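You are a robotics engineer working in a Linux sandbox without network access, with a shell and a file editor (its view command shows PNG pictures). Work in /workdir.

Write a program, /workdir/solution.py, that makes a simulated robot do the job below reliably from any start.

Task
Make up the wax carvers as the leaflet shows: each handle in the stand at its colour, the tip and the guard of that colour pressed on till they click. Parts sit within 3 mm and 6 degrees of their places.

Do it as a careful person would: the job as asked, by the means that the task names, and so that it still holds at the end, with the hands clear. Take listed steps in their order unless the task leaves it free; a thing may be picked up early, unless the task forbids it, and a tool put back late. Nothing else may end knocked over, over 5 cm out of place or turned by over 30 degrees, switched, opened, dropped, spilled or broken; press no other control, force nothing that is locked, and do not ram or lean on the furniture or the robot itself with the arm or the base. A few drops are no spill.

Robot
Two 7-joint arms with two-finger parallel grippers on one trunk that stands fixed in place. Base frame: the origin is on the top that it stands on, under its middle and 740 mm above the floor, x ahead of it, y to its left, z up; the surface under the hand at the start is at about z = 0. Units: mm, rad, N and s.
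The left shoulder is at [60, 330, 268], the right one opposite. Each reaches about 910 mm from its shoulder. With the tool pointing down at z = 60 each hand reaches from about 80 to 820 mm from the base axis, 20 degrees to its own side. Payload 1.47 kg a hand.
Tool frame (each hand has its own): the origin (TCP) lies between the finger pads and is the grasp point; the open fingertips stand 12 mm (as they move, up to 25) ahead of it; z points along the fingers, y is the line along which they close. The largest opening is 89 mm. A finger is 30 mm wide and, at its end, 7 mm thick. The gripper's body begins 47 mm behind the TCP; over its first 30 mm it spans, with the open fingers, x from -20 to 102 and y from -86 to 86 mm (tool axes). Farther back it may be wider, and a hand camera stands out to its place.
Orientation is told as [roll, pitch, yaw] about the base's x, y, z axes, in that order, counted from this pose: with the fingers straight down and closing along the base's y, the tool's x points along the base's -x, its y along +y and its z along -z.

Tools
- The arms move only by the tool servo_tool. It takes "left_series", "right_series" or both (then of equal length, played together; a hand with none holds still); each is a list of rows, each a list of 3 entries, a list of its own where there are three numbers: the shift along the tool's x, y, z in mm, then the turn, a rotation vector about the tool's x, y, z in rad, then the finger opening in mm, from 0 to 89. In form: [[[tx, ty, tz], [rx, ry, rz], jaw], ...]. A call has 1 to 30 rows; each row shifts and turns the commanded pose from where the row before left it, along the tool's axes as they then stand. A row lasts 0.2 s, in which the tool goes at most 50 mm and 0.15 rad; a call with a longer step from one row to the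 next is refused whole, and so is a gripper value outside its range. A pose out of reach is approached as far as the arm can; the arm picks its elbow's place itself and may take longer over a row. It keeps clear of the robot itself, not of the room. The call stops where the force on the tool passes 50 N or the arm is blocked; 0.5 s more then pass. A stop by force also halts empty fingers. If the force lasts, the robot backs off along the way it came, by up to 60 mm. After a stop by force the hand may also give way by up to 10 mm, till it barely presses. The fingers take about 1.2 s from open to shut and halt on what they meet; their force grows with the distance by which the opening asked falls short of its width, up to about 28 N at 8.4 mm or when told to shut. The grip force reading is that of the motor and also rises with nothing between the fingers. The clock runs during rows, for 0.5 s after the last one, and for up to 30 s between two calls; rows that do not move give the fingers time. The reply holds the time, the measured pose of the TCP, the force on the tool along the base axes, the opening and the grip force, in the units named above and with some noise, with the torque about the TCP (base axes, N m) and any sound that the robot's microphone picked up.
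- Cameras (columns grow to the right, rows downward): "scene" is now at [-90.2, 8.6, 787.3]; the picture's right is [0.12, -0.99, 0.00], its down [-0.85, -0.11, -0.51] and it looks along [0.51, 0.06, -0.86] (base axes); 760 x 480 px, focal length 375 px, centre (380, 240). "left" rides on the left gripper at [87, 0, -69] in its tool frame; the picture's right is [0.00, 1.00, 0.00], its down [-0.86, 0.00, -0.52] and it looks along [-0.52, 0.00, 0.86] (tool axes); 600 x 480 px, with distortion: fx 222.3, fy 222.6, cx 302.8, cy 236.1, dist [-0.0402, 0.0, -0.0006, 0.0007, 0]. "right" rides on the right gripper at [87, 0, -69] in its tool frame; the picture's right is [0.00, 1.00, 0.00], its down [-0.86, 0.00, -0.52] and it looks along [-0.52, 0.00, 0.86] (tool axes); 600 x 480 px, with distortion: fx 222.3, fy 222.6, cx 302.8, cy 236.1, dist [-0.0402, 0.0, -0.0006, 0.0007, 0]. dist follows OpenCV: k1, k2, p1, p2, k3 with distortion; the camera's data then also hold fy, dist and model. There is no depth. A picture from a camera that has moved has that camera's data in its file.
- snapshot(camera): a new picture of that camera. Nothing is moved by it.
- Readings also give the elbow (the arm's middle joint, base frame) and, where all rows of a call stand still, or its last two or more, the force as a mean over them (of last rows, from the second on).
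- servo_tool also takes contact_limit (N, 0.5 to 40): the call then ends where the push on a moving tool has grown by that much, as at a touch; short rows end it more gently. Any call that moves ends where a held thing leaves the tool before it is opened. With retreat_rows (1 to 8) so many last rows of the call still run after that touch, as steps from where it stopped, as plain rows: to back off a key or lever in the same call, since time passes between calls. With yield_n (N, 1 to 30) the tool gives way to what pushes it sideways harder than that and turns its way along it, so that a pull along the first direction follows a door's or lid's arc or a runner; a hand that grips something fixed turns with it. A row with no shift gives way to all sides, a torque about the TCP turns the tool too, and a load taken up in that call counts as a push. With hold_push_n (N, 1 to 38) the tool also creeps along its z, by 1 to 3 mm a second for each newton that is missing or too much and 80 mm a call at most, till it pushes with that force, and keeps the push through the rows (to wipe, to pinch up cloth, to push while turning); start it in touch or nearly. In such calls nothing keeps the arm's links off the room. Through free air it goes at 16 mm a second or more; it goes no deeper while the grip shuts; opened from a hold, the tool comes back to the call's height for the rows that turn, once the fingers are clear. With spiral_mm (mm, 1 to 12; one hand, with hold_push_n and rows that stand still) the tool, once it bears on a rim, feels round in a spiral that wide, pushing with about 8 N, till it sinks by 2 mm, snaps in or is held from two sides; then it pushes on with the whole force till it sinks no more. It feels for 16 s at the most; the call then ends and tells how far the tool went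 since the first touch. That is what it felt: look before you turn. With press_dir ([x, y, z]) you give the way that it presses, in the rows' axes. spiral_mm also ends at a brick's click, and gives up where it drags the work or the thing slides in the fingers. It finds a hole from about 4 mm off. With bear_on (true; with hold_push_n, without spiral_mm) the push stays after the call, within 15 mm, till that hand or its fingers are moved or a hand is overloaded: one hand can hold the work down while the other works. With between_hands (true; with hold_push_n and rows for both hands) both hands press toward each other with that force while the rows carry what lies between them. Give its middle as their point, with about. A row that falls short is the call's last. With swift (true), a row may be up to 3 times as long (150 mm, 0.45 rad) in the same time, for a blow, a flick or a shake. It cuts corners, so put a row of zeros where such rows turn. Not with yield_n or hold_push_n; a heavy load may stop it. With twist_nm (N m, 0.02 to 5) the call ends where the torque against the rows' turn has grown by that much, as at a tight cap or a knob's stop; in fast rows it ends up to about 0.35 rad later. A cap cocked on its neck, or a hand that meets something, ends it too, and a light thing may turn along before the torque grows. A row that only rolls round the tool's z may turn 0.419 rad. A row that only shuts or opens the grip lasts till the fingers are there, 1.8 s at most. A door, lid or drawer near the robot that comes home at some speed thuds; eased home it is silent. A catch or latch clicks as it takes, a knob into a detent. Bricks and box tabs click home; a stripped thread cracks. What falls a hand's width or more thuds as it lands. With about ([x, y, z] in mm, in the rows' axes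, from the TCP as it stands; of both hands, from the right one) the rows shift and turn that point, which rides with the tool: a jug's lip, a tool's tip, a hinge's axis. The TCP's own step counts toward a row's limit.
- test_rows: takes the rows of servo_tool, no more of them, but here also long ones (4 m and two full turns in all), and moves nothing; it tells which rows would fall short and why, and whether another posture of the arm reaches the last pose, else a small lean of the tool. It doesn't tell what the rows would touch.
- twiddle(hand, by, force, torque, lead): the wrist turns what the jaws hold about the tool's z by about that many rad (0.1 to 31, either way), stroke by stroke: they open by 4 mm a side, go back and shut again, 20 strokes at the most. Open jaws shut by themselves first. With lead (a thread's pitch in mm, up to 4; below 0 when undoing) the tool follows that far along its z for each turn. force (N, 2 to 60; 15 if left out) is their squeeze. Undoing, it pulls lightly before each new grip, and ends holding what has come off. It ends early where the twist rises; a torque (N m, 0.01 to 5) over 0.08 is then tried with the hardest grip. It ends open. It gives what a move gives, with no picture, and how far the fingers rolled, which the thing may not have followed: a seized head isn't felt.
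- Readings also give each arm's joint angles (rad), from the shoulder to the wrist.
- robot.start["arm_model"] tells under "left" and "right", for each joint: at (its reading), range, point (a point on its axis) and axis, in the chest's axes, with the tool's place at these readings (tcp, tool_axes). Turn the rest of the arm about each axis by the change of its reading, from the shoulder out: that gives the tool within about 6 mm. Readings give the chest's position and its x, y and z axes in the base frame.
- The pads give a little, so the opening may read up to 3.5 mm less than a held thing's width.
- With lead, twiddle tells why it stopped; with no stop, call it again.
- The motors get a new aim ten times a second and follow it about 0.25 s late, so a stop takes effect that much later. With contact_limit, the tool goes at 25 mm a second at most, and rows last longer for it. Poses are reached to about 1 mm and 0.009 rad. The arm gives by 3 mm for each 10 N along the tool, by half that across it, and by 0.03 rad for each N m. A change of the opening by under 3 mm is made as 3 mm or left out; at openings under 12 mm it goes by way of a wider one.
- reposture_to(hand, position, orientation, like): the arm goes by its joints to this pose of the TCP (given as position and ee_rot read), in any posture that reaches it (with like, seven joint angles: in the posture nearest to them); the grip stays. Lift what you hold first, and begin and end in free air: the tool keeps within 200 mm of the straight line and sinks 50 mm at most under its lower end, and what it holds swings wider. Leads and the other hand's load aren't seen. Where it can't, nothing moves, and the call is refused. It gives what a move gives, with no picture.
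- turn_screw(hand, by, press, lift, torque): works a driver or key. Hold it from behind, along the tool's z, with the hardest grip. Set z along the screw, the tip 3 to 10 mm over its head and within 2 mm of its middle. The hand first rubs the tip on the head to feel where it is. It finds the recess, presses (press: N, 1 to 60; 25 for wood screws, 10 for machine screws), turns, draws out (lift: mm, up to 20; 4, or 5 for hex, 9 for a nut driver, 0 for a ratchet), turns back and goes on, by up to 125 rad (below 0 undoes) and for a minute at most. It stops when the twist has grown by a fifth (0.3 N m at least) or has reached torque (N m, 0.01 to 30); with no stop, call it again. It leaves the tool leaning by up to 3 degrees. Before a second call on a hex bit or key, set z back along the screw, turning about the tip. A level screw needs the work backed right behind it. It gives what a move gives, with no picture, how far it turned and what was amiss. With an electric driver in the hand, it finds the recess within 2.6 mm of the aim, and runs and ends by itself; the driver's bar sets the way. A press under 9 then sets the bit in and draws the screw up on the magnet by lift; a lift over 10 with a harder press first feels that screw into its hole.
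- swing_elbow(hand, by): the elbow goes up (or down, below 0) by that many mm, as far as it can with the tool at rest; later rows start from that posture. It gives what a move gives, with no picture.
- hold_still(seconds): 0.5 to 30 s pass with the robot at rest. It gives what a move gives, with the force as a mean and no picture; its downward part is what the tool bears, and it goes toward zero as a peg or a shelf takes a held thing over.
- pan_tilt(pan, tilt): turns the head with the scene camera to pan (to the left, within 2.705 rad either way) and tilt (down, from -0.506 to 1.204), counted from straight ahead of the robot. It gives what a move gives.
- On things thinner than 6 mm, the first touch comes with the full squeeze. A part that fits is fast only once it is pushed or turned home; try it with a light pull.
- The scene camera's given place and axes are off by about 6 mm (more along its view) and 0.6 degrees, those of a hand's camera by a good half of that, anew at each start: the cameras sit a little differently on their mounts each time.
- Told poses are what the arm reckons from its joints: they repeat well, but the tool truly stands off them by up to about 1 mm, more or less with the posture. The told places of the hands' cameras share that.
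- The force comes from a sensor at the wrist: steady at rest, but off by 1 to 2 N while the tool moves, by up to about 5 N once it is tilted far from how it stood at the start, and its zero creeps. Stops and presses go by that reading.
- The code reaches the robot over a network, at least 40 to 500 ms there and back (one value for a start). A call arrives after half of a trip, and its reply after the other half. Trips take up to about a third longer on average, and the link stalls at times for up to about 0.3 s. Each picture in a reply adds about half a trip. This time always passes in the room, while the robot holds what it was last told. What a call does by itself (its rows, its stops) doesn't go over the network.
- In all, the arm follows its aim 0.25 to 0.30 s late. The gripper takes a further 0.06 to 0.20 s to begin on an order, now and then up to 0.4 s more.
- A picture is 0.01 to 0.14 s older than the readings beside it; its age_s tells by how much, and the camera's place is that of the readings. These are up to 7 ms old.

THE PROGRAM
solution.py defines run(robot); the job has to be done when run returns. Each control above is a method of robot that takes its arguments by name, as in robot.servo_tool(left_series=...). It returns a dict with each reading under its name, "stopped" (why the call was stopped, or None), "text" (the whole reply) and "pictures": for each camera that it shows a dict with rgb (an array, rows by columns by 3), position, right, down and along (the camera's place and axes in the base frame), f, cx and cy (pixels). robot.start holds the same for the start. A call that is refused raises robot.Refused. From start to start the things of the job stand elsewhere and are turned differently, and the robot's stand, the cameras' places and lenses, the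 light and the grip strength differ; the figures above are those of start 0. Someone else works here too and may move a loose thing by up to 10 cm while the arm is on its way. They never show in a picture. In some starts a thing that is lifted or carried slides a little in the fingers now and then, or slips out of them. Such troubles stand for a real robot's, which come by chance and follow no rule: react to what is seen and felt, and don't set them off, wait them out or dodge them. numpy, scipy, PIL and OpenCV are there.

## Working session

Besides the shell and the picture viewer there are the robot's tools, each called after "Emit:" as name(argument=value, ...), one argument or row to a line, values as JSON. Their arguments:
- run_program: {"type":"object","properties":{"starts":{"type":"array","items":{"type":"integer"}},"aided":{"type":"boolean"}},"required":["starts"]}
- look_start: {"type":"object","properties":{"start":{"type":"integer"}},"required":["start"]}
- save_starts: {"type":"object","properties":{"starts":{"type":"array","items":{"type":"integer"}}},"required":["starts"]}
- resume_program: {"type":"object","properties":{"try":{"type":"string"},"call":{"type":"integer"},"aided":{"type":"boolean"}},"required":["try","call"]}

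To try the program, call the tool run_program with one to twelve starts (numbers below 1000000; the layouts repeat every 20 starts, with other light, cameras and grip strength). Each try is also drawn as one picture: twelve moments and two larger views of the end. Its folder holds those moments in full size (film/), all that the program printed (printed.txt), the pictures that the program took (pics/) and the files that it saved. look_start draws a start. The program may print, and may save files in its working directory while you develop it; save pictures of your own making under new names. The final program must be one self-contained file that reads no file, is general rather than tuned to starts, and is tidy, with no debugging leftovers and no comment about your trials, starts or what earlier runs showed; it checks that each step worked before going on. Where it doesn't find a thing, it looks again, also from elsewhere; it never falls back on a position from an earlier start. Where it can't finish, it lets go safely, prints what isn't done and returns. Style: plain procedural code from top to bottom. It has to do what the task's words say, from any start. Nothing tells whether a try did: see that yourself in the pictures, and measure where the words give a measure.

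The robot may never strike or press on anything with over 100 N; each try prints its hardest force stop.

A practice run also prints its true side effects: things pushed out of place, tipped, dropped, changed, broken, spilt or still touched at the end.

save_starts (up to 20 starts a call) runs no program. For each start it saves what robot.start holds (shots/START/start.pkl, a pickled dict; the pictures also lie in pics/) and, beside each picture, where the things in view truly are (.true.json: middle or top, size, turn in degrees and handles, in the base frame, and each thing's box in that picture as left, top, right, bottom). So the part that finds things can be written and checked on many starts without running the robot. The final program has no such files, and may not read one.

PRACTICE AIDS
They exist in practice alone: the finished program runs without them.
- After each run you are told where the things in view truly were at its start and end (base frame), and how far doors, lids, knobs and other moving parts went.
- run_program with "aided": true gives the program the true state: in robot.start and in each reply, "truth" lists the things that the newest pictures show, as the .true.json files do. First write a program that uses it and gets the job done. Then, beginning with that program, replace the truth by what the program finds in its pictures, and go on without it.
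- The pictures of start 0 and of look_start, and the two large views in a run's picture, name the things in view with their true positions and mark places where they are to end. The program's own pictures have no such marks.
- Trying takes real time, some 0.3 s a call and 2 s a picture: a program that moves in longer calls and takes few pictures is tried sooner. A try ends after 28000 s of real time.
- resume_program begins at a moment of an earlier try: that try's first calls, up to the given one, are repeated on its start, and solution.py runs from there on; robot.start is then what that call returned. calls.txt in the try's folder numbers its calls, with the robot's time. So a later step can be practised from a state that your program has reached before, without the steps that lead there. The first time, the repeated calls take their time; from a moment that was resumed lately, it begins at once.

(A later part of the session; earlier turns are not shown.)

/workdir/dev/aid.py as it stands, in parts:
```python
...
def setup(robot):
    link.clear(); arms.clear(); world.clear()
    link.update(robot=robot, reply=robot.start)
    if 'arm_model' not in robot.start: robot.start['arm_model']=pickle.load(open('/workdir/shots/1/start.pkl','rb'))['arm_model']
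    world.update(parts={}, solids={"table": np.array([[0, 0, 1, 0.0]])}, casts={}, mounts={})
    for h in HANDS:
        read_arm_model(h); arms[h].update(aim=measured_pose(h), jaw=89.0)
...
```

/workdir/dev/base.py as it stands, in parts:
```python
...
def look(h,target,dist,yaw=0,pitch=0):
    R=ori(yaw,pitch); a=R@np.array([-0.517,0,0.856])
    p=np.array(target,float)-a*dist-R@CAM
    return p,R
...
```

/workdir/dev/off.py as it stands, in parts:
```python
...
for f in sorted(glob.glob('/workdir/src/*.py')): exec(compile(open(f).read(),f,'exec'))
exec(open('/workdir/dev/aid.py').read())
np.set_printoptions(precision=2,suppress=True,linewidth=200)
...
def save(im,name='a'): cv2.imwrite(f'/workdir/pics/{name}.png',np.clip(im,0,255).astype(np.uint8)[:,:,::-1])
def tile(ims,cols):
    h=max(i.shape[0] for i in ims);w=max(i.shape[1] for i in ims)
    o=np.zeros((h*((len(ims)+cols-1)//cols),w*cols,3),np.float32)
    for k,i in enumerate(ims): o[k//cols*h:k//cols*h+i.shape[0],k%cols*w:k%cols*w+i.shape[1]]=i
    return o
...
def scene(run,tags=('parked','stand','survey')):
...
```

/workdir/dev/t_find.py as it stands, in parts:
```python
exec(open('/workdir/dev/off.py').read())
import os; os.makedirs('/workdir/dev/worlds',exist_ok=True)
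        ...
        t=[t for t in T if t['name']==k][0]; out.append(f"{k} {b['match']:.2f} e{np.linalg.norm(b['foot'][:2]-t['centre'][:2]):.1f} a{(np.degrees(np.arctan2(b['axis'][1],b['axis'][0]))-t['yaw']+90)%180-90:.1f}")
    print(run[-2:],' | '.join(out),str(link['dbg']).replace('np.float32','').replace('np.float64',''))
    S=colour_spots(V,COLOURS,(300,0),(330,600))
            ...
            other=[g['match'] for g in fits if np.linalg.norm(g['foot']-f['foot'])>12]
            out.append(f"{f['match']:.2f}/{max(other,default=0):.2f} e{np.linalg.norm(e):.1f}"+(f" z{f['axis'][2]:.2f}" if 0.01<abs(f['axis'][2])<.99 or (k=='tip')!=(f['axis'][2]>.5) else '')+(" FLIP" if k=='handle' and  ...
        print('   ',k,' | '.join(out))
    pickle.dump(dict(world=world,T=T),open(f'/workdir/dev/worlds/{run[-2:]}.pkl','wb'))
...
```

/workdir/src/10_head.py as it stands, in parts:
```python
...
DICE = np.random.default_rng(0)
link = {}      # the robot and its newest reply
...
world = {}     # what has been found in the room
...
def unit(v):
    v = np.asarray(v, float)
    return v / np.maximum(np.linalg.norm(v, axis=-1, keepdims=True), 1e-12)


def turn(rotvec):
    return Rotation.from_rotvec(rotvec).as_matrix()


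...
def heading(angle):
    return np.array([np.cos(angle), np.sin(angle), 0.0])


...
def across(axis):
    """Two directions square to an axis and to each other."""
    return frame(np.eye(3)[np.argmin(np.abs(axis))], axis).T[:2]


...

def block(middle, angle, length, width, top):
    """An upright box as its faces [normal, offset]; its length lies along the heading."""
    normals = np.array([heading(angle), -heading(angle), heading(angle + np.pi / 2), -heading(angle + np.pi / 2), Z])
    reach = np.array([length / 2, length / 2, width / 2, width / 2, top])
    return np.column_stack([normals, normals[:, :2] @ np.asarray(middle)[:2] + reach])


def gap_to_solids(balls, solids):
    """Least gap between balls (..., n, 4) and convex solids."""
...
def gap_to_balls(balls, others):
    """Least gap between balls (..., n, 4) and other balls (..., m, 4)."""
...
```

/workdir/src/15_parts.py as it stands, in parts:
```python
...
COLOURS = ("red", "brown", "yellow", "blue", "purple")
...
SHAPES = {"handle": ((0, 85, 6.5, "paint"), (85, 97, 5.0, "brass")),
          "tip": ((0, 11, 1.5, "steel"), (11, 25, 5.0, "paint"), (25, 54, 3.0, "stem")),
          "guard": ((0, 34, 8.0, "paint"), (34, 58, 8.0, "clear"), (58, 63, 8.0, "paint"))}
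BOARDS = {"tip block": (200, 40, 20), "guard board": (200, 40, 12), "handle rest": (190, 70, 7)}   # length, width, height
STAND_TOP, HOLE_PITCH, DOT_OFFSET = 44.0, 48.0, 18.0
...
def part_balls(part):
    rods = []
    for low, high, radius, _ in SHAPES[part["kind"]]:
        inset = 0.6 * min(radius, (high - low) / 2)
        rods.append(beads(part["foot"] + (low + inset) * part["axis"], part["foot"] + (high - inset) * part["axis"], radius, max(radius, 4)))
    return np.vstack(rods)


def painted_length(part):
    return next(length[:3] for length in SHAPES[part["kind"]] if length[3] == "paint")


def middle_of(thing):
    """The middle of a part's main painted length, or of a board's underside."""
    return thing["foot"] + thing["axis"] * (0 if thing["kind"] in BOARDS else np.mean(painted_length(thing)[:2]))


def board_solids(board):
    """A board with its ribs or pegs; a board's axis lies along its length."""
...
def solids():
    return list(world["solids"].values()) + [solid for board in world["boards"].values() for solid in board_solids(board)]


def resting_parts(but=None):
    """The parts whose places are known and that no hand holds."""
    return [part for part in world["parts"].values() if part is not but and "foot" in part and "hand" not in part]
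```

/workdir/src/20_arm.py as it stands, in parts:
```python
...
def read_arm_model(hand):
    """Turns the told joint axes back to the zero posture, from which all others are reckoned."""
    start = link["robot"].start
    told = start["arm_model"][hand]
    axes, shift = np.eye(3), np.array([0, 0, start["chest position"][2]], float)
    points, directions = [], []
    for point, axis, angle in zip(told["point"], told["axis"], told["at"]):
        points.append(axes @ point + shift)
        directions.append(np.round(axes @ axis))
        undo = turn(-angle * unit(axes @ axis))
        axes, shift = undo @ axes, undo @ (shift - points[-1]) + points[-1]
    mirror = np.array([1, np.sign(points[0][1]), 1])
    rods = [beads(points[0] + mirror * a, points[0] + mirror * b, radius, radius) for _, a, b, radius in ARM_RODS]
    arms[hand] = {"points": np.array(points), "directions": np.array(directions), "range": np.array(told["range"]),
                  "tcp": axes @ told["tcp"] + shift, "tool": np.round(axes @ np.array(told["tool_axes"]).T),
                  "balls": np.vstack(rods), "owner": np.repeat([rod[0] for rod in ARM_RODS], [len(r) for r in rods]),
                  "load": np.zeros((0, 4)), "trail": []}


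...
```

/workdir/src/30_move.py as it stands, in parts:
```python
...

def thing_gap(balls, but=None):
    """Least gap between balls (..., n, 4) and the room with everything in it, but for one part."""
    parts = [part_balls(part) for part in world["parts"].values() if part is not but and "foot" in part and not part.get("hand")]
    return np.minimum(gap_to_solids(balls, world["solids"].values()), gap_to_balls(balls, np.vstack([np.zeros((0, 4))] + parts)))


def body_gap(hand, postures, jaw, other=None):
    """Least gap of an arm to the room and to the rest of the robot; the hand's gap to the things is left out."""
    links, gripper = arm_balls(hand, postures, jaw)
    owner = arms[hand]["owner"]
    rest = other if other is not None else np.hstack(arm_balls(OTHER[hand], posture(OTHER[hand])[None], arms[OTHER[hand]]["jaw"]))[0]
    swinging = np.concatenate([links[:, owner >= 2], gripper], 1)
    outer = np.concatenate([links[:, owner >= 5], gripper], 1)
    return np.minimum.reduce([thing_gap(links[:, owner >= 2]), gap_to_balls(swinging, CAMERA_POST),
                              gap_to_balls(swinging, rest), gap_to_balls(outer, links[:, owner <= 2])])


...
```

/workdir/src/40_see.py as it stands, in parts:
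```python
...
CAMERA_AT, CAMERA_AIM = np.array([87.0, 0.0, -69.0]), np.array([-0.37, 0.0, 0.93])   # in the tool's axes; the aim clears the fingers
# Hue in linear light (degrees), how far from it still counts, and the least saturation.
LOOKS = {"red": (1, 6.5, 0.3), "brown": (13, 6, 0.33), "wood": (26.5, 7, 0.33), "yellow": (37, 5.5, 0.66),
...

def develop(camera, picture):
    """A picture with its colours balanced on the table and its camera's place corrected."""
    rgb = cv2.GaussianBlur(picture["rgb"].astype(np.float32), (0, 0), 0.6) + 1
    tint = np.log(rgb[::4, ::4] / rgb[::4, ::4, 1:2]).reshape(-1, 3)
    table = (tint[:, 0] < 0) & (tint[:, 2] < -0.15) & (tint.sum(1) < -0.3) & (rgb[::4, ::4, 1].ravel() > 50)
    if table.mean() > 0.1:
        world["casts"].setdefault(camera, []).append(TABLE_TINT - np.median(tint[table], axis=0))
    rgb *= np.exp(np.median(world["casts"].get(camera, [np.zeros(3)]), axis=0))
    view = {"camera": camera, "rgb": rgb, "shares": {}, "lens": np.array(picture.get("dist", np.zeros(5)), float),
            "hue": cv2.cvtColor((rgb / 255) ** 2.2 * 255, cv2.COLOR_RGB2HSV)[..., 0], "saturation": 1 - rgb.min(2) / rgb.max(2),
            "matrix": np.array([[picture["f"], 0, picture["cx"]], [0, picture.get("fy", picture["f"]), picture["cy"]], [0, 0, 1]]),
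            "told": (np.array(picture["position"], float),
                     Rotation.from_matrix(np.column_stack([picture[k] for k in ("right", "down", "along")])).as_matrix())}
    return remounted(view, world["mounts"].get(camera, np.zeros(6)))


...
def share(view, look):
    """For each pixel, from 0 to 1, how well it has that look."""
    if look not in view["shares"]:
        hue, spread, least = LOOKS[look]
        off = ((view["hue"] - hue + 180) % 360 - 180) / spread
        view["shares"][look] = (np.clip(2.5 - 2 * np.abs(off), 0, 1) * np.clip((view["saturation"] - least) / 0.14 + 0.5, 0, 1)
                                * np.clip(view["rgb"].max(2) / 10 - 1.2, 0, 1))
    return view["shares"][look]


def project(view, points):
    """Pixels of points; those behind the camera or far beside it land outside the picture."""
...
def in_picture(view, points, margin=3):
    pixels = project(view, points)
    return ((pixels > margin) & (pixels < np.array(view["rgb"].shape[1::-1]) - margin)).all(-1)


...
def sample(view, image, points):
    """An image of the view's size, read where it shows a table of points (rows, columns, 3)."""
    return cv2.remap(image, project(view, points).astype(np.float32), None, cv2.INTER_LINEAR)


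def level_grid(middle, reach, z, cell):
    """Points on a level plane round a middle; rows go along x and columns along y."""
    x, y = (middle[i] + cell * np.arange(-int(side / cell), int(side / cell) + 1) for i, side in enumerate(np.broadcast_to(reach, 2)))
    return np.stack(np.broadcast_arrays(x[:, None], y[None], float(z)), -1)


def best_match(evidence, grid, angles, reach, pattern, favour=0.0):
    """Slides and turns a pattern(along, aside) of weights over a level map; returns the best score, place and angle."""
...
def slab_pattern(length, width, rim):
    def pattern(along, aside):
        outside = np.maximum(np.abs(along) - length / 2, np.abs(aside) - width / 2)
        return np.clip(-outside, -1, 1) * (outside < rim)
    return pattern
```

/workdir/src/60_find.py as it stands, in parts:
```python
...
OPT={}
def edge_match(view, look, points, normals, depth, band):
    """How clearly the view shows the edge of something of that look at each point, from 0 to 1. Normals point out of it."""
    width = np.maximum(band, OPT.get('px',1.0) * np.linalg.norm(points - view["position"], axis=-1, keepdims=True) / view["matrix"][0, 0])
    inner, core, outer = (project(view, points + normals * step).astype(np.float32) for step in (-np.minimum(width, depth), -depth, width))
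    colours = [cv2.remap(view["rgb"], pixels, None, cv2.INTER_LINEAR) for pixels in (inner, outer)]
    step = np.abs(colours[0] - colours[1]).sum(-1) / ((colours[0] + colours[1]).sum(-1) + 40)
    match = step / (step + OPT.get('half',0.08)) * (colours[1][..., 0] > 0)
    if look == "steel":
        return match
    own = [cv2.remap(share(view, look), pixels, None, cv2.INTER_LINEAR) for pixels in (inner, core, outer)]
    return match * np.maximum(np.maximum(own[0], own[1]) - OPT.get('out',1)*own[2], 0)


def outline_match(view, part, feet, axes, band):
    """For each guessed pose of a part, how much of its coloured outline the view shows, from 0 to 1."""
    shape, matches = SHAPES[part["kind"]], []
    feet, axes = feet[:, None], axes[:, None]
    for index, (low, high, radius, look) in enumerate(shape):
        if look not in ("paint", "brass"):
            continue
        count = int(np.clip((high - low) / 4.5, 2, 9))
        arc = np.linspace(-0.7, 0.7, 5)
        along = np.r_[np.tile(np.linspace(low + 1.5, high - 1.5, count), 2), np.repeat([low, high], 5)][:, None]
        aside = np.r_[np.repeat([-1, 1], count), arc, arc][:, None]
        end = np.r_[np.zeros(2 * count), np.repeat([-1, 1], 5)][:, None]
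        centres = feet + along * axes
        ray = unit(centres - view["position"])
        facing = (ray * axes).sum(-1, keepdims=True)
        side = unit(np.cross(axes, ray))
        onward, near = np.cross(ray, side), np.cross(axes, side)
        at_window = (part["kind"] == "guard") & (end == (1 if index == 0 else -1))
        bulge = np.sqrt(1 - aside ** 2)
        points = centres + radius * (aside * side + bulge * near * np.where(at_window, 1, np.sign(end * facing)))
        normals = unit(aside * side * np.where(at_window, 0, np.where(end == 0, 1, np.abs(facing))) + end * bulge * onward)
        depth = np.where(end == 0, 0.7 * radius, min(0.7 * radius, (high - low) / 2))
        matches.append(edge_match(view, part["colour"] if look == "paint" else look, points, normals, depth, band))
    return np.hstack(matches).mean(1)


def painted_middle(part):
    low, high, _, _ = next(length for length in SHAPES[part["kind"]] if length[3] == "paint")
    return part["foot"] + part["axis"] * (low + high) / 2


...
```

```bash
cd /workdir && python3 - <<'E'
p='/workdir/src/30_move.py'; s=open(p).read()
a=s.index('def thing_gap'); b=s.index('def body_gap')
s=s[:a]+'''def thing_gap(balls, but=None):
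    """Least gap between balls (..., n, 4) and the room with everything in it, but for one part."""
    return np.minimum(gap_to_solids(balls, solids()), gap_to_balls(balls, np.vstack([NO_BALLS, *map(part_balls, resting_parts(but))])))


'''+s[b:]
open(p,'w').write(s)
p='/workdir/src/10_head.py'; s=open(p).read()
s=s.replace('DICE = ','NO_BALLS = np.zeros((0, 4))\nDICE = ')
s=s.replace('''def block(''','''def specks(points):
    """Each point as a set of one ball without size."""
    return np.insert(np.asarray(points, float), 3, 0, -1)[..., None, :]


def block(''')
open(p,'w').write(s)
p='/workdir/src/20_arm.py'; s=open(p).read()
s=s.replace('"load": np.zeros((0, 4))','"load": NO_BALLS')
open(p,'w').write(s)
p='/workdir/dev/aid.py'; s=open(p).read()
s=s.replace("world.update(parts={},","world.update(parts={}, boards={},")
open(p,'w').write(s)
p='/workdir/src/60_find.py'; s=open(p).read()
s=s.replace("OPT={}\n","").replace("OPT.get('px',1.0) * ","").replace("OPT.get('half',0.08)","0.1").replace("OPT.get('out',1)*","")
s=s.replace('''def outline_match(view, part, feet, axes, band):
    """For each guessed pose of a part, how much of its coloured outline the view shows, from 0 to 1."""
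''','''def board_match(view, board, feet, axes, band):
    """For each guessed pose of a board, how much of its outline the view shows."""
    length, width, top = BOARDS[board["kind"]]
    feet, axes = feet[:, None], axes[:, None]
    long, short = np.linspace(-0.46, 0.46, 14) * length, np.linspace(-0.35, 0.35, 5) * width
    along = np.r_[long, long, np.repeat([-length / 2, length / 2], 5)][:, None]
    aside = np.r_[np.repeat([-width / 2, width / 2], 14), short, short][:, None]
    normals = np.fix(along * 2 / length) * axes + np.fix(aside * 2 / width) * np.cross(Z, axes)
    points = feet + along * axes + aside * np.cross(Z, axes)
    points[..., 2] = top * (((points - view["position"]) * normals).sum(-1) > 0)
    return edge_match(view, "wood", points, normals, 5.0, band).mean(1)


def outline_match(view, part, feet, axes, band):
    """For each guessed pose of a part, how much of its coloured outline the view shows, from 0 to 1."""
    if part["kind"] in BOARDS:
        return board_match(view, part, feet, axes, band)
''')
open(p,'w').write(s[:s.index('def painted_middle')])
E
cat >> src/60_find.py <<'E'
def sharpness(view, place):
    """Pixels per mm at a place; nothing where the view doesn't show it."""
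    return in_picture(view, place, 8) * view["matrix"][0, 0] / np.linalg.norm(place - view["position"], axis=-1)


def sharpest(views, place, count=5):
    return sorted(views, key=lambda view: -sharpness(view, place))[:count]


def refine(thing, views, shifts, tilts, pivot=None, tries=160):
    """The thing moved to where it best fits the views. Shifts and tilts are the ways it may be off, each by about that much."""
    pivot = middle_of(thing) if pivot is None else pivot
    ways = np.array([[*shift, 0, 0, 0] for shift in shifts] + [[0, 0, 0, *tilt] for tilt in tilts])
    weights = np.array([sharpness(view, middle_of(thing)) for view in views]) + 1e-6
    mean, spread, band = np.zeros(len(ways)), np.eye(len(ways)), np.linalg.norm(shifts, axis=1).max() * 0.7

    def posed(amounts):
        turns = turn(amounts @ ways[:, 3:])
        return pivot + amounts @ ways[:, :3] + turns @ (thing["foot"] - pivot), turns @ thing["axis"]
    for _ in range(10):
        amounts = DICE.multivariate_normal(mean, spread, tries)
        scores = weights @ [outline_match(view, thing, *posed(amounts), band) for view in views] / weights.sum()
        best = amounts[np.argsort(0.003 * (amounts ** 2).sum(1) - scores)[:tries // 8]]
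        spread = 0.3 * spread + 0.7 * (best - mean).T @ (best - mean) / len(best)
        mean, band = best.mean(0), band * 0.72
    feet, axes = posed(mean[None])
    matches = np.array([outline_match(view, thing, feet, axes, 1.5)[0] for view in views])
    return dict(thing, foot=feet[0], axis=axes[0], match=np.sort(matches)[-max(2, len(views) - 2):].mean(), matches=matches)


def fixtures():
    return [faces for name, faces in world["solids"].items() if name in ("stand", "leaflet", "back wall", "left wall")]


def find_boards(views, kinds, middle, reach):
    """Looks for the loose wooden boards within reach of a place; the clearest is taken first."""
    grid = level_grid(middle, reach, 12, 3)
    weights = [sharpness(view, grid) for view in views]
    evidence = sum(weight * sample(view, share(view, "wood") - share(view, "table"), grid) for view, weight in zip(views, weights)) / (sum(weights) + 0.1)
    kinds = list(kinds)
    while kinds:
        taken = fixtures() + [board_solids(board)[0] for kind, board in world["boards"].items() if kind not in kinds]
        free = np.where(gap_to_solids(specks(grid * [1, 1, 0]), taken) > 6, evidence, -0.5)
        fits = []
        for kind in kinds:
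            _, place, angle = best_match(free, grid, np.radians(np.arange(0, 180, 4)), 120, slab_pattern(*BOARDS[kind][:2], 12))
            fits.append(refine({"kind": kind, "foot": place * [1, 1, 0], "axis": heading(angle)}, sharpest(views, place, 6), [5 * X, 5 * Y], [0.04 * Z]))
        best = max(fits, key=lambda fit: fit["match"])
        link["dbg"]=link.get("dbg",[])+[[round(f["match"],2) for f in fits]]
        if best["match"] < 0.15:
            break
        world["boards"][best["kind"]] = best
        kinds.remove(best["kind"])


def colour_spots(views, colours, middle, reach):
    """For each colour, the places near the table at which several views agree on it, the clearest first."""
    grid = np.array([level_grid(middle, reach, z, 3) for z in (7, 18, 28, STAND_TOP + 7)])
    total, votes, voters = 0.3, dict.fromkeys(colours, 0), dict.fromkeys(colours, 0)
    for view in views:
        pixels, weight = project(view, grid).astype(np.float32), sharpness(view, grid) ** 2
        total = total + weight
        for colour in colours:
            seen = np.array([cv2.remap(share(view, colour), level, None, cv2.INTER_LINEAR) for level in pixels])
            votes[colour], voters[colour] = votes[colour] + weight * seen, voters[colour] + (seen > 0.3)
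    free, found = gap_to_solids(specks(grid), fixtures()) > 2, {}
    for colour in colours:
        clear = ndimage.uniform_filter(votes[colour] / total * (voters[colour] >= 2) * free, (1, 2, 2))
        peaks = (clear == ndimage.maximum_filter(clear, (7, 5, 5))) & (clear > 0.08)
        found[colour] = grid[peaks][np.argsort(-clear[peaks])]
    return found


def settle(part, views):
    """Fits a part anew as lying level or standing upright, if that is nearly how it is."""
    if abs(part["axis"][2]) < 0.11 or (part["kind"] == "tip" and abs(part["axis"][2]) < 0.5):
        axis, tilts = unit(part["axis"] * [1, 1, 0]), [0.06 * Z]
    elif part["axis"][2] > (0.5 if part["kind"] == "tip" else 0.97):
        axis, tilts = Z, []
    else:
        return part
    return refine(dict(part, foot=middle_of(part) - np.mean(painted_length(part)[:2]) * axis, axis=axis), views, 2 * np.eye(3), tilts, tries=96)


def search(part, views, places):
    """The best fit of a loose part at one of these spots of its colour, or None."""
    others = np.vstack([NO_BALLS] + [part_balls(other) for other in resting_parts(part) if other["colour"] == part["colour"]])
    low, high, _ = painted_length(part)
    axes = np.array([heading(angle) for angle in np.arange(0, 2 * np.pi, np.pi / 16)] + [Z])
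    steps = np.linspace(low + 4, high - 4, int((high - low) / 5))
    axes, steps = np.repeat(axes, len(steps), 0), np.tile(steps, len(axes))[:, None]
    guesses = []
    for place in places[gap_to_balls(specks(places), others) > 4][:12]:
        near, feet = sharpest(views, place), place - steps * axes
        scores = np.sort([outline_match(view, part, feet, axes, 4) for view in near], axis=0)[-3:].mean(0) * (feet[:, 2] > -4)
        for chosen in (axes[:, 2] > 0.5, axes[:, 2] < 0.5, axes @ axes[scores.argmax()] < -0.5):
            best = np.argmax(scores * chosen)
            guesses.append((scores[best] * chosen[best], near, dict(part, foot=feet[best], axis=axes[best])))
    fits = [settle(refine(guess, near, 4 * np.eye(3), 0.12 * across(guess["axis"]), tries=96), near)
            for _, near, guess in sorted(guesses, key=lambda guess: -guess[0])[:6]]
    fits = [fit for fit in fits if gap_to_balls(specks(middle_of(fit)), others) > 1 and is_borne(fit)]
    link["dbg"] = fits
    return max(fits, key=lambda fit: fit["match"], default=None)


def is_borne(part):
    """Whether a part rests on something, neither sunk into the furniture nor afloat."""
    balls = part_balls(part)
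    return gap_to_solids(specks(middle_of(part)), fixtures() + [world["solids"]["table"]]) > 2 and thing_gap(balls, world["parts"][part["kind"], part["colour"]]) < 10
E
(OMP_NUM_THREADS=1 python3 dev/t_find.py 20 21 22 23 > /tmp/o1 &  OMP_NUM_THREADS=1 python3 dev/t_find.py 24 25 26 27 > /tmp/o2; wait); cat /tmp/o1 /tmp/o2
```

```text
20 guard board 0.47 e1.0 a0.1 | tip block 0.44 e0.5 a0.1 | handle rest 0.24 e0.8 a1.0 [[(0.33), (0.47), (0.2)], [(0.44), (0.24)], [(0.24)]]
    handle 0.46/0.32 e1.3 | 0.44/0.29 e1.7 | 0.43/0.41 e1.3 | 0.50/0.34 e1.1 | 0.44/0.33 e1.9
    guard 0.62/0.40 e0.3 | 0.57/0.36 e0.2 | 0.52/0.37 e0.7 | 0.59/0.36 e0.2 | 0.51/0.35 e0.5
    tip 0.72/0.53 e0.8 | 0.70/0.50 e0.6 | 0.49/0.48 e578.8 z0.00 | 0.47/0.46 e1.0 | purple: none
21 guard board 0.37 e0.6 a0.3 | tip block 0.33 e1.9 a-0.6 | handle rest 0.24 e1.3 a1.0 [[(0.26), (0.37), (0.15)], [(0.33), (0.15)], [(0.24)]]
    handle 0.55/0.41 e0.2 | 0.51/0.37 e0.3 | 0.51/0.40 e1.0 | 0.54/0.37 e1.3 | 0.48/0.33 e1.9
    guard 0.67/0.43 e2.1 | 0.57/0.38 e2.1 z-0.32 | 0.49/0.35 e1.0 | 0.59/0.37 e1.6 | 0.54/0.34 e1.3
    tip 0.69/0.53 e3.3 | 0.79/0.74 e2.6 | 0.32/0.27 e382.7 z0.00 | 0.77/0.62 e1.8 | 0.50/0.40 e382.1
22 guard board 0.41 e1.9 a0.5 | tip block 0.33 e2.0 a0.2 | handle rest 0.19 e2.3 a1.2 [[(0.34), (0.41), (0.14)], [(0.33), (0.15)], [(0.19)]]
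    handle 0.45/0.36 e0.7 | 0.42/0.34 e0.4 | 0.40/0.37 e0.5 | 0.53/0.38 e1.9 | 0.47/0.34 e1.3
    guard 0.64/0.44 e0.5 | 0.61/0.42 e1.2 | 0.57/0.37 e0.2 | 0.63/0.41 e1.9 | 0.53/0.36 e1.1
    tip 0.70/0.54 e1.4 | 0.63/0.40 e2.6 | 0.28/0.27 e601.6 z0.00 | 0.47/0.40 e2.3 | 0.34/0.34 e10.3 z0.00
23 guard board 0.44 e1.1 a-0.0 | tip block 0.41 e0.7 a-0.6 | handle rest 0.21 e1.6 a-0.1 [[(0.33), (0.44), (0.21)], [(0.41), (0.15)], [(0.21)]]
    handle 0.51/0.38 e1.0 | 0.49/0.35 e1.2 | 0.46/0.43 e0.9 | 0.55/0.38 e1.0 | 0.49/0.38 e1.3
    guard 0.57/0.37 e0.9 | 0.61/0.37 e0.8 | 0.57/0.38 e0.6 | 0.63/0.41 e0.6 | 0.58/0.32 e0.3
    tip 0.75/0.51 e0.7 | 0.74/0.60 e0.5 | 0.36/0.35 e579.0 | 0.60/0.60 e0.3 | 0.50/0.48 e428.5
   time 35.1
24 guard board 0.45 e2.6 a0.1 | tip block 0.39 e1.4 a-0.0 | handle rest 0.22 e2.7 a-0.1 [[(0.36), (0.45), (0.09)], [(0.39), (0.22)], [(0.22)]]
    handle 0.48/0.34 e0.7 | 0.45/0.32 e0.5 | 0.44/0.41 e1.0 | 0.52/0.37 e1.1 | 0.47/0.30 e1.1
    guard 0.44/0.15 e0.8 z1.00 | 0.66/0.39 e0.6 | 0.52/0.38 e1.0 | 0.64/0.43 e0.7 | 0.59/0.38 e0.7
    tip 0.74/0.56 e1.3 | 0.72/0.55 e1.0 | 0.40/0.37 e686.8 z0.00 | 0.61/0.61 e0.8 | 0.35/0.32 e2.9
25 guard board 0.31 e1.5 a0.4 | tip block 0.33 e1.8 a-0.0 | handle rest 0.21 e1.2 a-0.4 [[(0.24), (0.31), (0.12)], [(0.33), (0.12)], [(0.21)]]
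    handle 0.54/0.39 e1.4 | 0.48/0.35 e1.4 | 0.41/0.38 e0.5 | 0.47/0.34 e1.7 | 0.44/0.32 e1.7
    guard 0.64/0.40 e0.3 | 0.58/0.41 e1.1 | 0.36/0.22 e0.9 z1.00 | 0.57/0.38 e0.9 | 0.55/0.34 e0.6
    tip 0.73/0.51 e0.4 | 0.73/0.67 e0.6 | 0.39/0.38 e417.6 z0.00 | 0.60/0.60 e1.5 | 0.30/0.30 e8.0 z0.00
26 guard board 0.42 e0.7 a0.7 | tip block 0.43 e0.5 a0.1 | handle rest 0.25 e0.3 a0.3 [[(0.27), (0.42), (0.15)], [(0.43), (0.15)], [(0.25)]]
    handle 0.51/0.00 e0.8 | 0.40/0.29 e1.2 | 0.42/0.42 e1.4 | 0.45/0.33 e1.2 | 0.44/0.30 e1.2
    guard 0.61/0.37 e0.9 | 0.52/0.39 e0.9 | 0.54/0.38 e1.9 | 0.63/0.39 e1.1 | 0.54/0.36 e1.0
    tip 0.77/0.70 e1.0 | 0.78/0.70 e1.0 | 0.46/0.45 e561.3 z0.00 | 0.62/0.49 e0.3 | 0.32/0.32 e9.2 z0.00
27 guard board 0.36 e0.9 a0.6 | tip block 0.40 e2.5 a0.2 | handle rest 0.20 e1.7 a-0.6 [[(0.29), (0.36), (0.1)], [(0.4), (0.1)], [(0.2)]]
    handle 0.47/0.33 e2.5 | 0.44/0.31 e2.5 | 0.42/0.40 e0.8 | 0.50/0.33 e2.2 | 0.49/0.30 e1.9
    guard 0.64/0.42 e0.8 | 0.60/0.39 e1.0 | 0.57/0.35 e0.6 | 0.61/0.36 e1.5 | 0.17/0.16 e582.5 z0.20
    tip 0.69/0.53 e0.8 | 0.69/0.64 e1.2 | 0.29/0.27 e651.3 z0.00 | 0.47/0.30 e1.5 | 0.54/0.00 e396.6
   time 34.3
```

```bash
cd /workdir && cat > /tmp/a.py <<'E'
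exec(open('/workdir/dev/off.py').read())
PAL=dict(red=(255,0,0),brown=(140,70,20),yellow=(255,255,0),blue=(0,60,255),purple=(200,0,255),wood=(90,90,90),table=(0,50,0))
def cls(v): return sum(share(v,k)[...,None]*np.array(c) for k,c in PAL.items())
ims=[]
for run in ('014_start20','014_start21','014_start22','015_start25','014_start27'):
    D,V,T=scene(run,('parked','stand','survey','close'))
    for name in ('loop tip','spoon tip'):
        p=np.r_[[t['centre'] for t in T if t['name']==name][0][:2],27.]
        for v in sharpest(V,p,4):
            u=project(v,p); s=int(22*sharpness(v,p))
            f=lambda im: cv2.resize(cv2.getRectSubPix(im.astype(np.float32),(2*s,2*s),(float(u[0]),float(u[1]))),(130,130),interpolation=cv2.INTER_NEAREST)
            im=np.vstack([f(v['rgb']),f(cls(v))]); i,j=int(u[1]+.5),int(u[0]+.5)
            cv2.putText(im,f"{v['hue'][i,j]:.0f} {v['saturation'][i,j]:.2f} {sharpness(v,p):.1f}",(2,250),0,0.45,(255,255,255))
            ims.append(im)
save(tile(ims,8))
E
python3 /tmp/a.py
```

```text
(no output)
```

View /workdir/pics/a.png

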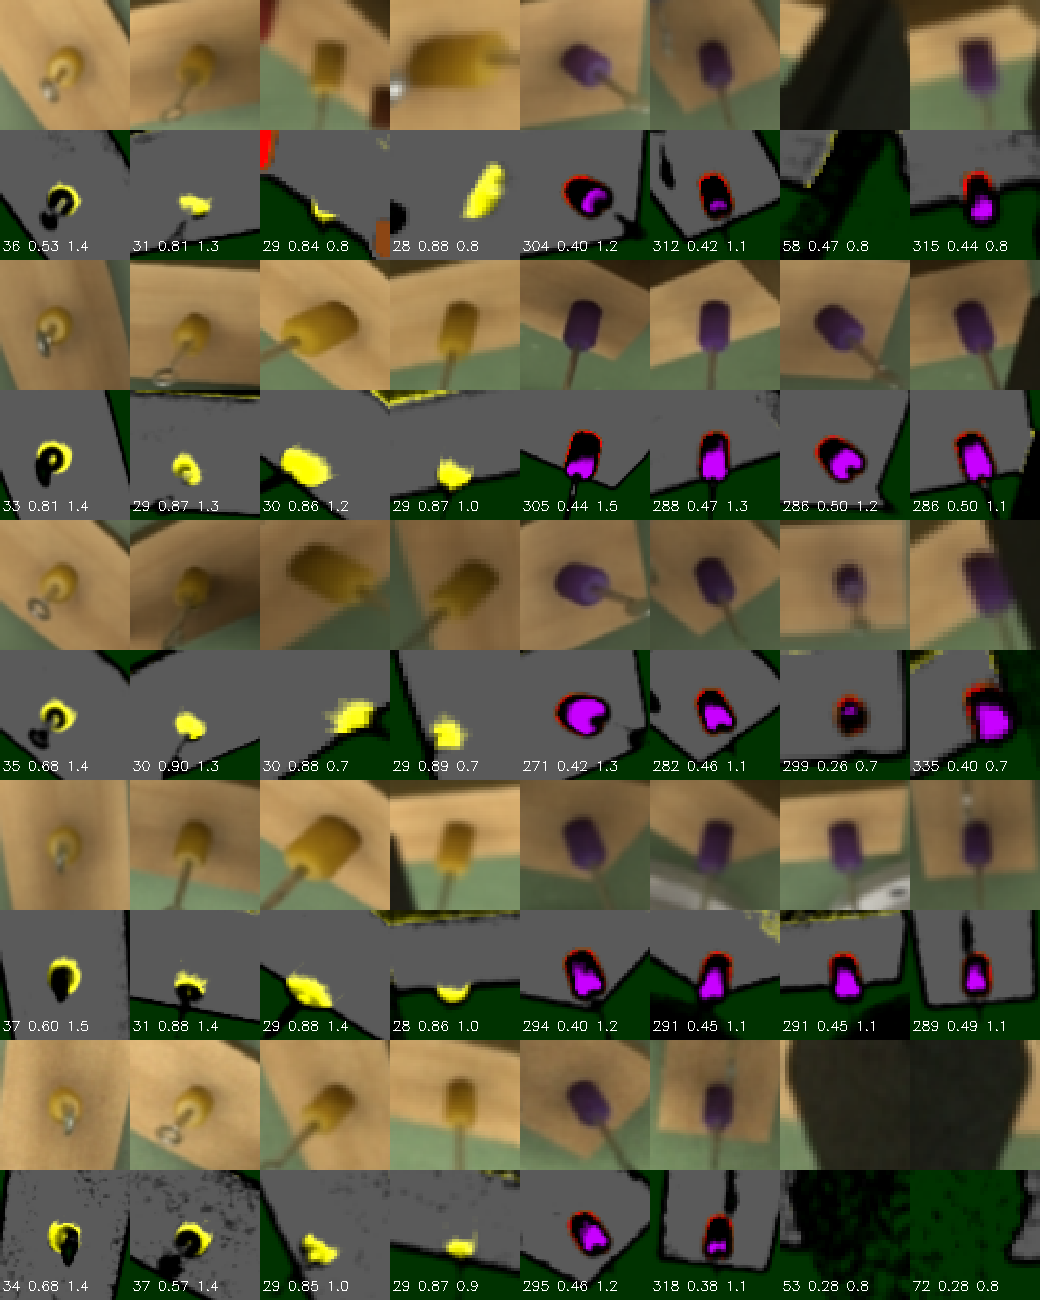

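```bash
cd /workdir && python3 - <<'E'
p='/workdir/src/40_see.py'; s=open(p).read()
a=s.index('# Hue in linear'); b=s.index('def develop')
s=s[:a]+'''# Hue in linear light (degrees), how far from it still counts, and the least saturation. Light off the wood warms yellow to amber.
LOOKS = {"red": (1, 6.5, 0.3), "brown": (13, 6, 0.33), "wood": (26.5, 7, 0.33), "yellow": (37, 5.5, 0.66), "amber": (31, 6, 0.79),
         "brass": (34, 9, 0.66), "table": (100, 42, 0.13), "blue": (222, 22, 0.27), "purple": (290, 42, 0.25)}


'''+s[b:]
s=s.replace('''        view["shares"][look] = (np.clip(2.5 - 2 * np.abs(off), 0, 1) * np.clip((view["saturation"] - least) / 0.14 + 0.5, 0, 1)
                                * np.clip(view["rgb"].max(2) / 10 - 1.2, 0, 1))
''','''        match = np.clip(2.5 - 2 * np.abs(off), 0, 1) * np.clip((view["saturation"] - least) / 0.12 + 0.5, 0, 1) * np.clip(view["rgb"].max(2) / 10 - 1.2, 0, 1)
        view["shares"][look] = np.maximum(match, share(view, "amber")) if look == "yellow" else match
''')
open(p,'w').write(s)
p='/workdir/dev/t_find.py'; s=open(p).read()
s=s.replace(""",str(link['dbg']).replace('np.float32','').replace('np.float64',''))""",")")
open(p,'w').write(s)
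E
cat > dev/par.sh <<'E'
#!/bin/bash
# par.sh script args... : splits the args over two processes
s=$1; shift; n=$(( ($#+1)/2 ))
OMP_NUM_THREADS=1 OPENBLAS_NUM_THREADS=1 python3 $s ${@:1:$n} > /tmp/o1 2>&1 &
OMP_NUM_THREADS=1 OPENBLAS_NUM_THREADS=1 python3 $s ${@:$((n+1))} > /tmp/o2 2>&1; wait; cat /tmp/o1 /tmp/o2
E
chmod +x dev/par.sh; dev/par.sh dev/t_find.py $(seq 20 38) | sed 's/guard board/gb/;s/tip block/tb/;s/handle rest/hr/;s/0\.\([0-9][0-9]\)/\1/g;s/ | /|/g'
```

```text
20 gb 47 e1.0 a0.1|tb 44 e0.5 a0.1|hr 24 e0.8 a0.9
    handle 46/32 e1.5|44/30 e1.7|43/43 e1.0 FLIP|51/34 e1.5|46/31 e2.1
    guard 62/40 e0.3|57/37 e0.2|52/38 e0.4|59/36 e0.2|54/36 e0.6
    tip 72/53 e0.8|70/50 e0.7|54/51 e538.3 z00|55/49 e1.3|45/45 e10.9 z00
21 gb 37 e0.6 a0.3|tb 33 e1.9 a-0.6|hr 24 e1.3 a0.9
    handle 55/41 e0.2|51/37 e0.3|50/40 e1.2|54/37 e1.0|51/35 e1.8
    guard 67/43 e2.1|58/37 e2.1 z-33|50/35 e1.1|59/37 e1.6|58/36 e1.2
    tip 69/57 e3.3|79/74 e2.6|41/41 e484.9 z00|77/62 e1.8|75/71 e1.7
22 gb 41 e1.9 a0.5|tb 33 e2.0 a0.2|hr 19 e2.3 a1.2
    handle 48/36 e1.7|42/34 e0.4|42/40 e0.8|53/40 e1.7|48/35 e0.9
    guard 64/43 e0.6|61/43 e1.2|57/37 e0.1|63/41 e2.0|57/38 e1.2
    tip 73/55 e1.4|63/46 e2.6|60/60 e15.2 z00|49/44 e2.0|54/54 e5.9
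23 gb 44 e1.1 a-0.0|tb 41 e0.7 a-0.6|hr 21 e1.6 a-0.0
    handle 51/38 e1.0|49/35 e1.2|46/43 e0.9|55/38 e1.0|50/36 e1.4
    guard 57/37 e0.9|61/37 e0.8|58/37 e0.6|62/41 e0.9|59/34 e0.3
    tip 75/51 e0.7|74/59 e0.6|59/50 e1.0|70/52 e0.5|66/58 e1.1
24 gb 45 e2.6 a0.1|tb 39 e1.5 a-0.0|hr 22 e2.7 a-0.2
    handle 48/36 e0.7|48/32 e2.0|45/43 e0.6|53/38 e1.2|51/34 e1.9
    guard 44/14 e0.8 z1.00|66/39 e0.6|53/37 e1.1|63/43 e0.8|61/39 e0.7
    tip 74/56 e1.3|72/55 e1.0|57/57 e15.0 z00|66/63 e0.8|66/62 e1.0
25 gb 31 e1.5 a0.4|tb 33 e1.8 a0.0|hr 21 e1.2 a-0.4
    handle 54/39 e1.4|48/35 e2.3|41/39 e0.5|49/33 e1.1|44/31 e1.7
    guard 64/40 e0.3|58/41 e1.1|54/25 e0.7 z1.00|56/37 e0.8|57/35 e0.7
    tip 73/51 e0.4|73/67 e0.6|58/49 e1.1|66/60 e1.2|67/58 e0.9
26 gb 42 e0.7 a0.7|tb 43 e0.5 a0.1|hr 25 e0.3 a0.3
    handle 51/00 e0.8|40/29 e1.2|44/43 e1.2|45/33 e1.2|45/31 e1.5
    guard 61/38 e1.0|52/39 e0.9|54/38 e2.0|63/39 e0.9|56/37 e1.0
    tip 77/70 e1.0|78/67 e0.9|52/52 e529.7 z00|74/56 e0.4|67/55 e0.3
27 gb 36 e1.0 a0.6|tb 40 e2.5 a0.2|hr 20 e1.7 a-0.6
    handle 47/33 e2.5|45/32 e2.5|42/41 e1.0|51/36 e2.1|48/33 e2.8
    guard 64/42 e0.9|60/39 e1.0|58/34 e0.7|61/37 e1.5|49/22 e0.9 z1.00
    tip 69/53 e0.8|69/64 e1.2|52/49 e1.6|52/40 e1.3|56/45 e3.5
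28 gb 33 e0.8 a-0.2|tb 41 e2.6 a-0.4|hr 22 e1.3 a-0.1
    handle 52/00 e1.7|50/35 e2.5|43/42 e1.5|54/39 e0.6|50/00 e2.0
    guard 66/44 e1.0|62/37 e1.0|68/44 e1.0 z22|53/37 e1.9|58/36 e1.0
    tip 75/72 e0.7|75/75 e12.9 z00|61/61 e11.8 z00|74/72 e0.7|69/64 e1.1
29 tb 36 e0.4 a0.2|gb 36 e1.5 a0.3|hr 24 e1.5 a-0.8
    handle 49/40 e0.7|46/35 e0.3|48/44 e1.0|53/38 e1.2|47/35 e1.1
    guard 64/39 e0.9|61/40 e0.7|57/37 e1.2|62/39 e1.2|59/36 e0.9
    tip 78/77 e10.8 z00|78/68 e0.7|59/57 e0.3|69/66 e1.0|69/61 e1.1
   time 36.2
30 gb 51 e1.0 a0.8|tb 39 e0.3 a0.9|hr 25 e2.1 a0.9
    handle 53/38 e2.0|49/36 e1.2|46/42 e1.2|57/40 e1.1|51/37 e0.8
    guard 64/42 e1.5|67/40 e0.6|58/33 e0.6|65/41 e1.5|60/40 e1.2
    tip 76/61 e0.7|71/54 e0.7|56/49 e1.1|68/54 e0.2|67/55 e0.5
31 gb 32 e1.4 a-0.2|tb 29 e1.1 a0.2|hr 25 e0.9 a-0.4
    handle 50/39 e0.6|47/36 e2.0|45/42 e0.7|54/39 e0.5|52/37 e1.4
    guard 67/41 e0.8|63/41 e0.4|61/35 e0.7|60/36 e0.8|63/44 e0.7
    tip 76/62 e0.5|77/66 e0.9|59/56 e0.6|50/41 e1.8|62/62 e12.4 z00
32 tb 37 e1.2 a0.8|gb 41 e0.6 a0.3|hr 25 e1.2 a1.1
    handle 50/37 e1.5|48/31 e1.3|43/42 e1.6|56/37 e1.0|52/34 e1.2
    guard 63/43 e0.7|66/43 e0.7|52/34 e1.9|69/50 e0.8|57/30 e0.4 z1.00
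    tip 71/52 e1.2|75/65 e0.7|53/52 e1.1|71/62 e0.5|70/62 e0.6
33 gb 38 e0.9 a1.4|tb 36 e1.4 a0.2|hr 27 e1.0 a-0.2
    handle 50/38 e1.3|48/35 e2.5|45/44 e0.3|54/40 e0.9|50/38 e0.8
    guard 63/42 e1.6|60/39 e1.3|44/37 e1.8|67/45 e1.2 z-27|62/39 e1.4
    tip 75/65 e0.5|73/62 e1.4|58/55 e1.2|62/53 e1.3|66/66 e12.8 z00
34 tb 35 e1.5 a0.0|gb 33 e0.7 a0.1|hr 19 e2.8 a-0.7
    handle 45/35 e0.6|45/32 e2.6|43/42 e1.0|50/37 e1.6|43/35 e1.6
    guard 60/39 e0.9|56/40 e0.4|56/37 e0.9|57/39 e1.5|53/35 e0.9
    tip 66/58 e0.8|72/64 e0.7|57/52 e1.5|65/60 e0.5|62/56 e1.4
35 gb 41 e156.0 a11.0|tb 32 e151.3 a-11.5|hr 20 e1.3 a-0.0
    handle 48/36 e0.6|42/31 e1.6|40/40 e1.4|48/37 e1.5|46/34 e2.5
    guard 57/43 e0.5|54/38 e0.7|53/38 e1.0|64/34 e0.4|58/34 e0.5
    tip 75/62 e0.5|76/60 e0.8|59/50 e0.5|62/52 e0.8|64/58 e0.4
36 gb 47 e1.4 a-0.1|tb 36 e2.2 a0.2|hr 21 e0.9 a0.3
    handle 47/35 e1.3|53/39 e0.7 z11|43/40 e1.4|50/41 e1.5|48/34 e1.6
    guard 60/37 e0.7|65/39 e1.1|61/33 e0.8|69/32 e0.9 z1.00|58/37 e0.2
    tip 78/56 e1.1|79/60 e0.9|62/51 e0.9|71/58 e0.9|65/59 e1.3
37 gb 55 e3.0 a-0.4|tb 28 e2.3 a-0.3|hr 21 e0.4 a0.3
    handle 51/36 e1.5|46/34 e1.3|46/45 e1.9|55/41 e1.9|53/38 e1.9
    guard 65/42 e1.4|59/41 e0.7|54/36 e1.0|61/37 e1.5|53/36 e1.2
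    tip 69/69 e11.9 z00|65/52 e1.9|57/50 e1.2|61/59 e2.7|69/47 e2.3
38 gb 35 e1.6 a1.2|tb 35 e2.1 a0.6|hr 20 e2.8 a0.1
    handle 48/35 e1.2|46/34 e1.6|44/42 e1.0|55/38 e1.2|50/38 e0.7
    guard 55/36 e1.8|60/40 e0.7|55/38 e0.7|52/37 e2.3|49/35 e2.2 z-20
    tip 70/52 e2.8|71/59 e1.5|55/47 e1.4|58/58 e15.7 z00|60/47 e1.7
   time 33.3
```

```bash
cd /workdir && python3 - <<'E'
p='/workdir/src/60_find.py'; s=open(p).read()
s=s.replace('''def edge_match(view, look, points, normals, depth, band):
    """How clearly the view shows the edge of something of that look at each point, from 0 to 1. Normals point out of it."""''','''def edge_match(view, look, points, normals, depth, band, joint=False):
    """How clearly the view shows the edge of something of that look at each point, from 0 to 1.

    Normals point out of it. At a joint, what lies beyond the edge may have the same look.
    """''')
s=s.replace("np.maximum(own[0], own[1]) - own[2], 0)","np.maximum(own[0], own[1]) - np.where(joint, 0, own[2]), 0)")
s=s.replace('''        if look not in ("paint", "brass"):
            continue
''','''        if look not in ("paint", "brass", "steel"):
            continue
''')
s=s.replace('''        matches.append(edge_match(view, part["colour"] if look == "paint" else look, points, normals, depth, band))
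''','''        at_ferrule = (part["kind"] == "handle") & (end[:, 0] == (1 if index == 0 else -1))
        match = edge_match(view, part["colour"] if look == "paint" else look, points, normals, depth, band, at_ferrule)
        matches.append(match[:, :2 * count] if look == "steel" else match)
''')
s=s.replace('''        world["boards"][best["kind"]] = best
        kinds.remove(best["kind"])
''','''        world["boards"][best["kind"]] = best
        kinds.remove(best["kind"])


def block_places(board):
    """Where the feet of the five tips stand in the tip block."""
    return board["foot"] + np.outer(np.arange(-80, 81, 40), board["axis"]) + 9 * Z


def tell_boards_apart(views):
    """The tip block and the guard board differ in height alone, so the one that shows more collars is taken as the block."""
    def collars(kind):
        places = block_places(world["boards"][kind])[None] + 18 * Z
        return sum(sample(view, share(view, colour), places).sum() for view in sharpest(views, places[0, 2]) for colour in COLOURS)
    pair = ("tip block", "guard board")
    if all(kind in world["boards"] for kind in pair) and collars(pair[1]) > collars(pair[0]):
        for kind, board in zip(pair, [world["boards"][kind] for kind in pair[::-1]]):
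            world["boards"][kind] = refine(dict(board, kind=kind), sharpest(views, board["foot"], 6), [3 * X, 3 * Y], [0.02 * Z])
''')
a=s.index('def search')
s=s[:a]+'''def is_borne(part):
    """Whether a part rests on something, neither sunk into the furniture nor afloat."""
    sunk = gap_to_solids(specks(middle_of(part)), solids()) < 1.5 and part["axis"][2] < 0.9
    return not sunk and thing_gap(part_balls(part), world["parts"][part["kind"], part["colour"]]) < 5


def search_block(part, views):
    """The best fit of a tip as standing in the tip block."""
    fits = [refine(dict(part, foot=foot, axis=Z), sharpest(views, foot), [2 * X, 2 * Y], [], tries=48) for foot in block_places(world["boards"]["tip block"])]
    return max(fits, key=lambda fit: fit["match"])


def search(part, views, places):
    """The best fit of a loose part at one of these spots of its colour, or None."""
    if part["kind"] == "tip" and "tip block" in world["boards"]:
        fit = search_block(part, views)
        link["dbg"] = [fit]
        if fit["match"] > LEAST_MATCH:
            return fit
    others = np.vstack([NO_BALLS] + [part_balls(other) for other in resting_parts(part) if other["colour"] == part["colour"]])
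    low, high, _ = painted_length(part)
    axes = np.array([heading(angle) for angle in np.arange(0, 2 * np.pi, np.pi / 16)] + [Z])
    steps = np.linspace(low + 4, high - 4, int((high - low) / 5))
    axes, steps = np.repeat(axes, len(steps), 0), np.tile(steps, len(axes))[:, None]
    guesses = []
    for place in places[gap_to_balls(specks(places), others) > 4][:12]:
        near, feet = sharpest(views, place), place - steps * axes
        scores = np.sort([outline_match(view, part, feet, axes, 4) for view in near], axis=0)[-3:].mean(0) * (feet[:, 2] > -4)
        for chosen in (axes[:, 2] > 0.5, axes[:, 2] < 0.5, axes @ axes[scores.argmax()] < -0.5):
            best = np.argmax(scores * chosen)
            guesses.append((scores[best] * chosen[best], near, dict(part, foot=feet[best], axis=axes[best])))
    fits = [settle(refine(guess, near, 4 * np.eye(3), 0.12 * across(guess["axis"]), tries=96), near)
            for _, near, guess in sorted(guesses, key=lambda guess: -guess[0])[:6]]
    fits = [fit for fit in fits if fit["match"] > LEAST_MATCH and gap_to_balls(specks(middle_of(fit)), others) > 1 and is_borne(fit)]
    link["dbg"] = fits
    return max(fits, key=lambda fit: fit["match"], default=None)
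'''
s=s.replace("def edge_match","LEAST_MATCH = 0.3   # a fit that shows less of its outline than this is not believed\n\n\ndef edge_match",1)
open(p,'w').write(s)
p='/workdir/src/15_parts.py'; s=open(p).read()
s=s.replace('''(25, 54, 3.0, "stem"))''','''(25, 43, 1.1, "steel"), (43, 54, 4.0, "blade"))''')
open(p,'w').write(s)
p='/workdir/dev/t_find.py'; s=open(p).read()
s=s.replace("    out=[]\n    for k,b","    tell_boards_apart([v for v in V if v['tag']!='close'])\n    out=[]\n    for k,b")
s=s.replace("""            out.append(f"{f['match']:.2f}/""","""            if k=='tip': other=sorted(refine(dict(p, foot=foot, axis=Z), sharpest(V, foot), [2 * X, 2 * Y], [], tries=48)['match'] for foot in block_places(world["boards"]["tip block"]))[-2:-1]
            if k!='tip' and (c!='yellow' or k=='guard') and np.linalg.norm(e)<3: continue
            out.append(f"{f['match']:.2f}/""")
s=s.replace("print('   ',k,' | '.join(out))","print('   ',k[0],' | '.join(out),end='\\n' if k=='tip' else '')").replace("print(run[-2:],' | '.join(out))","print(run[-2:],[o for o in out if float(o.split(' e')[-1].split()[0])>3],end='')")
open(p,'w').write(s)
E
dev/par.sh dev/t_find.py $(seq 20 38) | sed 's/0\.\([0-9][0-9]\)/\1/g;s/ | /|/g'
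```

```text
20 []    h 50/48 e1.9    g     t 58/24 e0.7|53/44 e0.5|45/21 e0.7|44/21 e0.5|45/21 e0.9
21 []    h 57/45 e1.2    g     t 58/21 e2.8|57/32 e1.9|50/20 e3.0|61/20 e1.5|60/20 e1.1
22 []    h 46/45 e0.6    g     t 61/22 e1.2|49/36 e0.8|44/20 e1.7|43/20 e0.7|48/19 e2.7
23 []    h 53/47 e1.2    g     t 62/25 e0.3|59/39 e0.3|51/21 e0.1|59/21 e0.3|55/21 e0.4
24 []    h 51/47 e0.6    g     t 60/27 e0.6|58/39 e1.0|52/22 e0.4|53/22 e0.6|56/22 e0.7
25 []    h 47/43 e0.5    g     t 57/22 e0.4|59/40 e0.8|49/20 e0.5|54/20 e0.1|52/20 e0.4
26 []    h 50/47 e1.3    g     t 62/23 e1.0|62/40 e0.4|51/23 e0.4|65/22 e0.7|56/23 e0.3
27 []    h 47/45 e1.0    g     t 58/21 e0.9|57/44 e1.9|46/21 e0.9|45/21 e1.1|45/21 e1.2
28 []    h 49/45 e1.5    g     t 64/23 e0.6|60/43 e0.6|52/22 e0.5|59/22 e1.0|55/22 e0.6
29 []    h 53/48 e0.9    g     t 61/22 e0.3|63/33 e0.6|52/20 e0.2|54/21 e0.1|56/21 e1.3
   time 40.6
30 []    h 54/46 e1.2    g     t 63/25 e0.7|59/42 e0.6|50/21 e1.0|58/21 e0.2|58/21 e0.1
31 []    h 51/46 e0.6    g     t 63/32 e0.5|61/37 e0.4|54/22 e0.7|48/22 e0.2|56/21 e0.4
32 []    h 49/46 e0.9    g     t 58/28 e0.9|58/44 e0.4|44/21 e0.9|59/21 e0.5|60/21 e0.1
33 []    h 51/48 e0.3    g     t 63/23 e0.3|59/41 e1.1|53/23 e0.1|50/23 e0.7|52/23 e0.5
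34 []    h 49/46 e1.5    g     t 55/22 e0.9|56/38 e1.0|50/19 e1.5|54/19 e0.8|53/19 e1.3
35 []    h 47/43 e1.4    g     t 62/28 e0.2|61/41 e0.9|53/21 e0.4|54/21 e0.2|55/21 e0.2
36 []    h 48/43 e1.4    g     t 65/26 e1.1|67/40 e0.8|55/22 e0.8|63/22 e0.6|59/22 e0.9
37 []    h 51/51 e2.1    g     t 56/20 e0.6|47/37 e1.7|47/18 e0.7|51/18 e1.7|53/18 e1.9
38 []    h 50/45 e0.9    g     t 59/25 e2.3|53/36 e1.0|47/22 e1.1|49/22 e0.8|52/22 e1.6
   time 38.6
```

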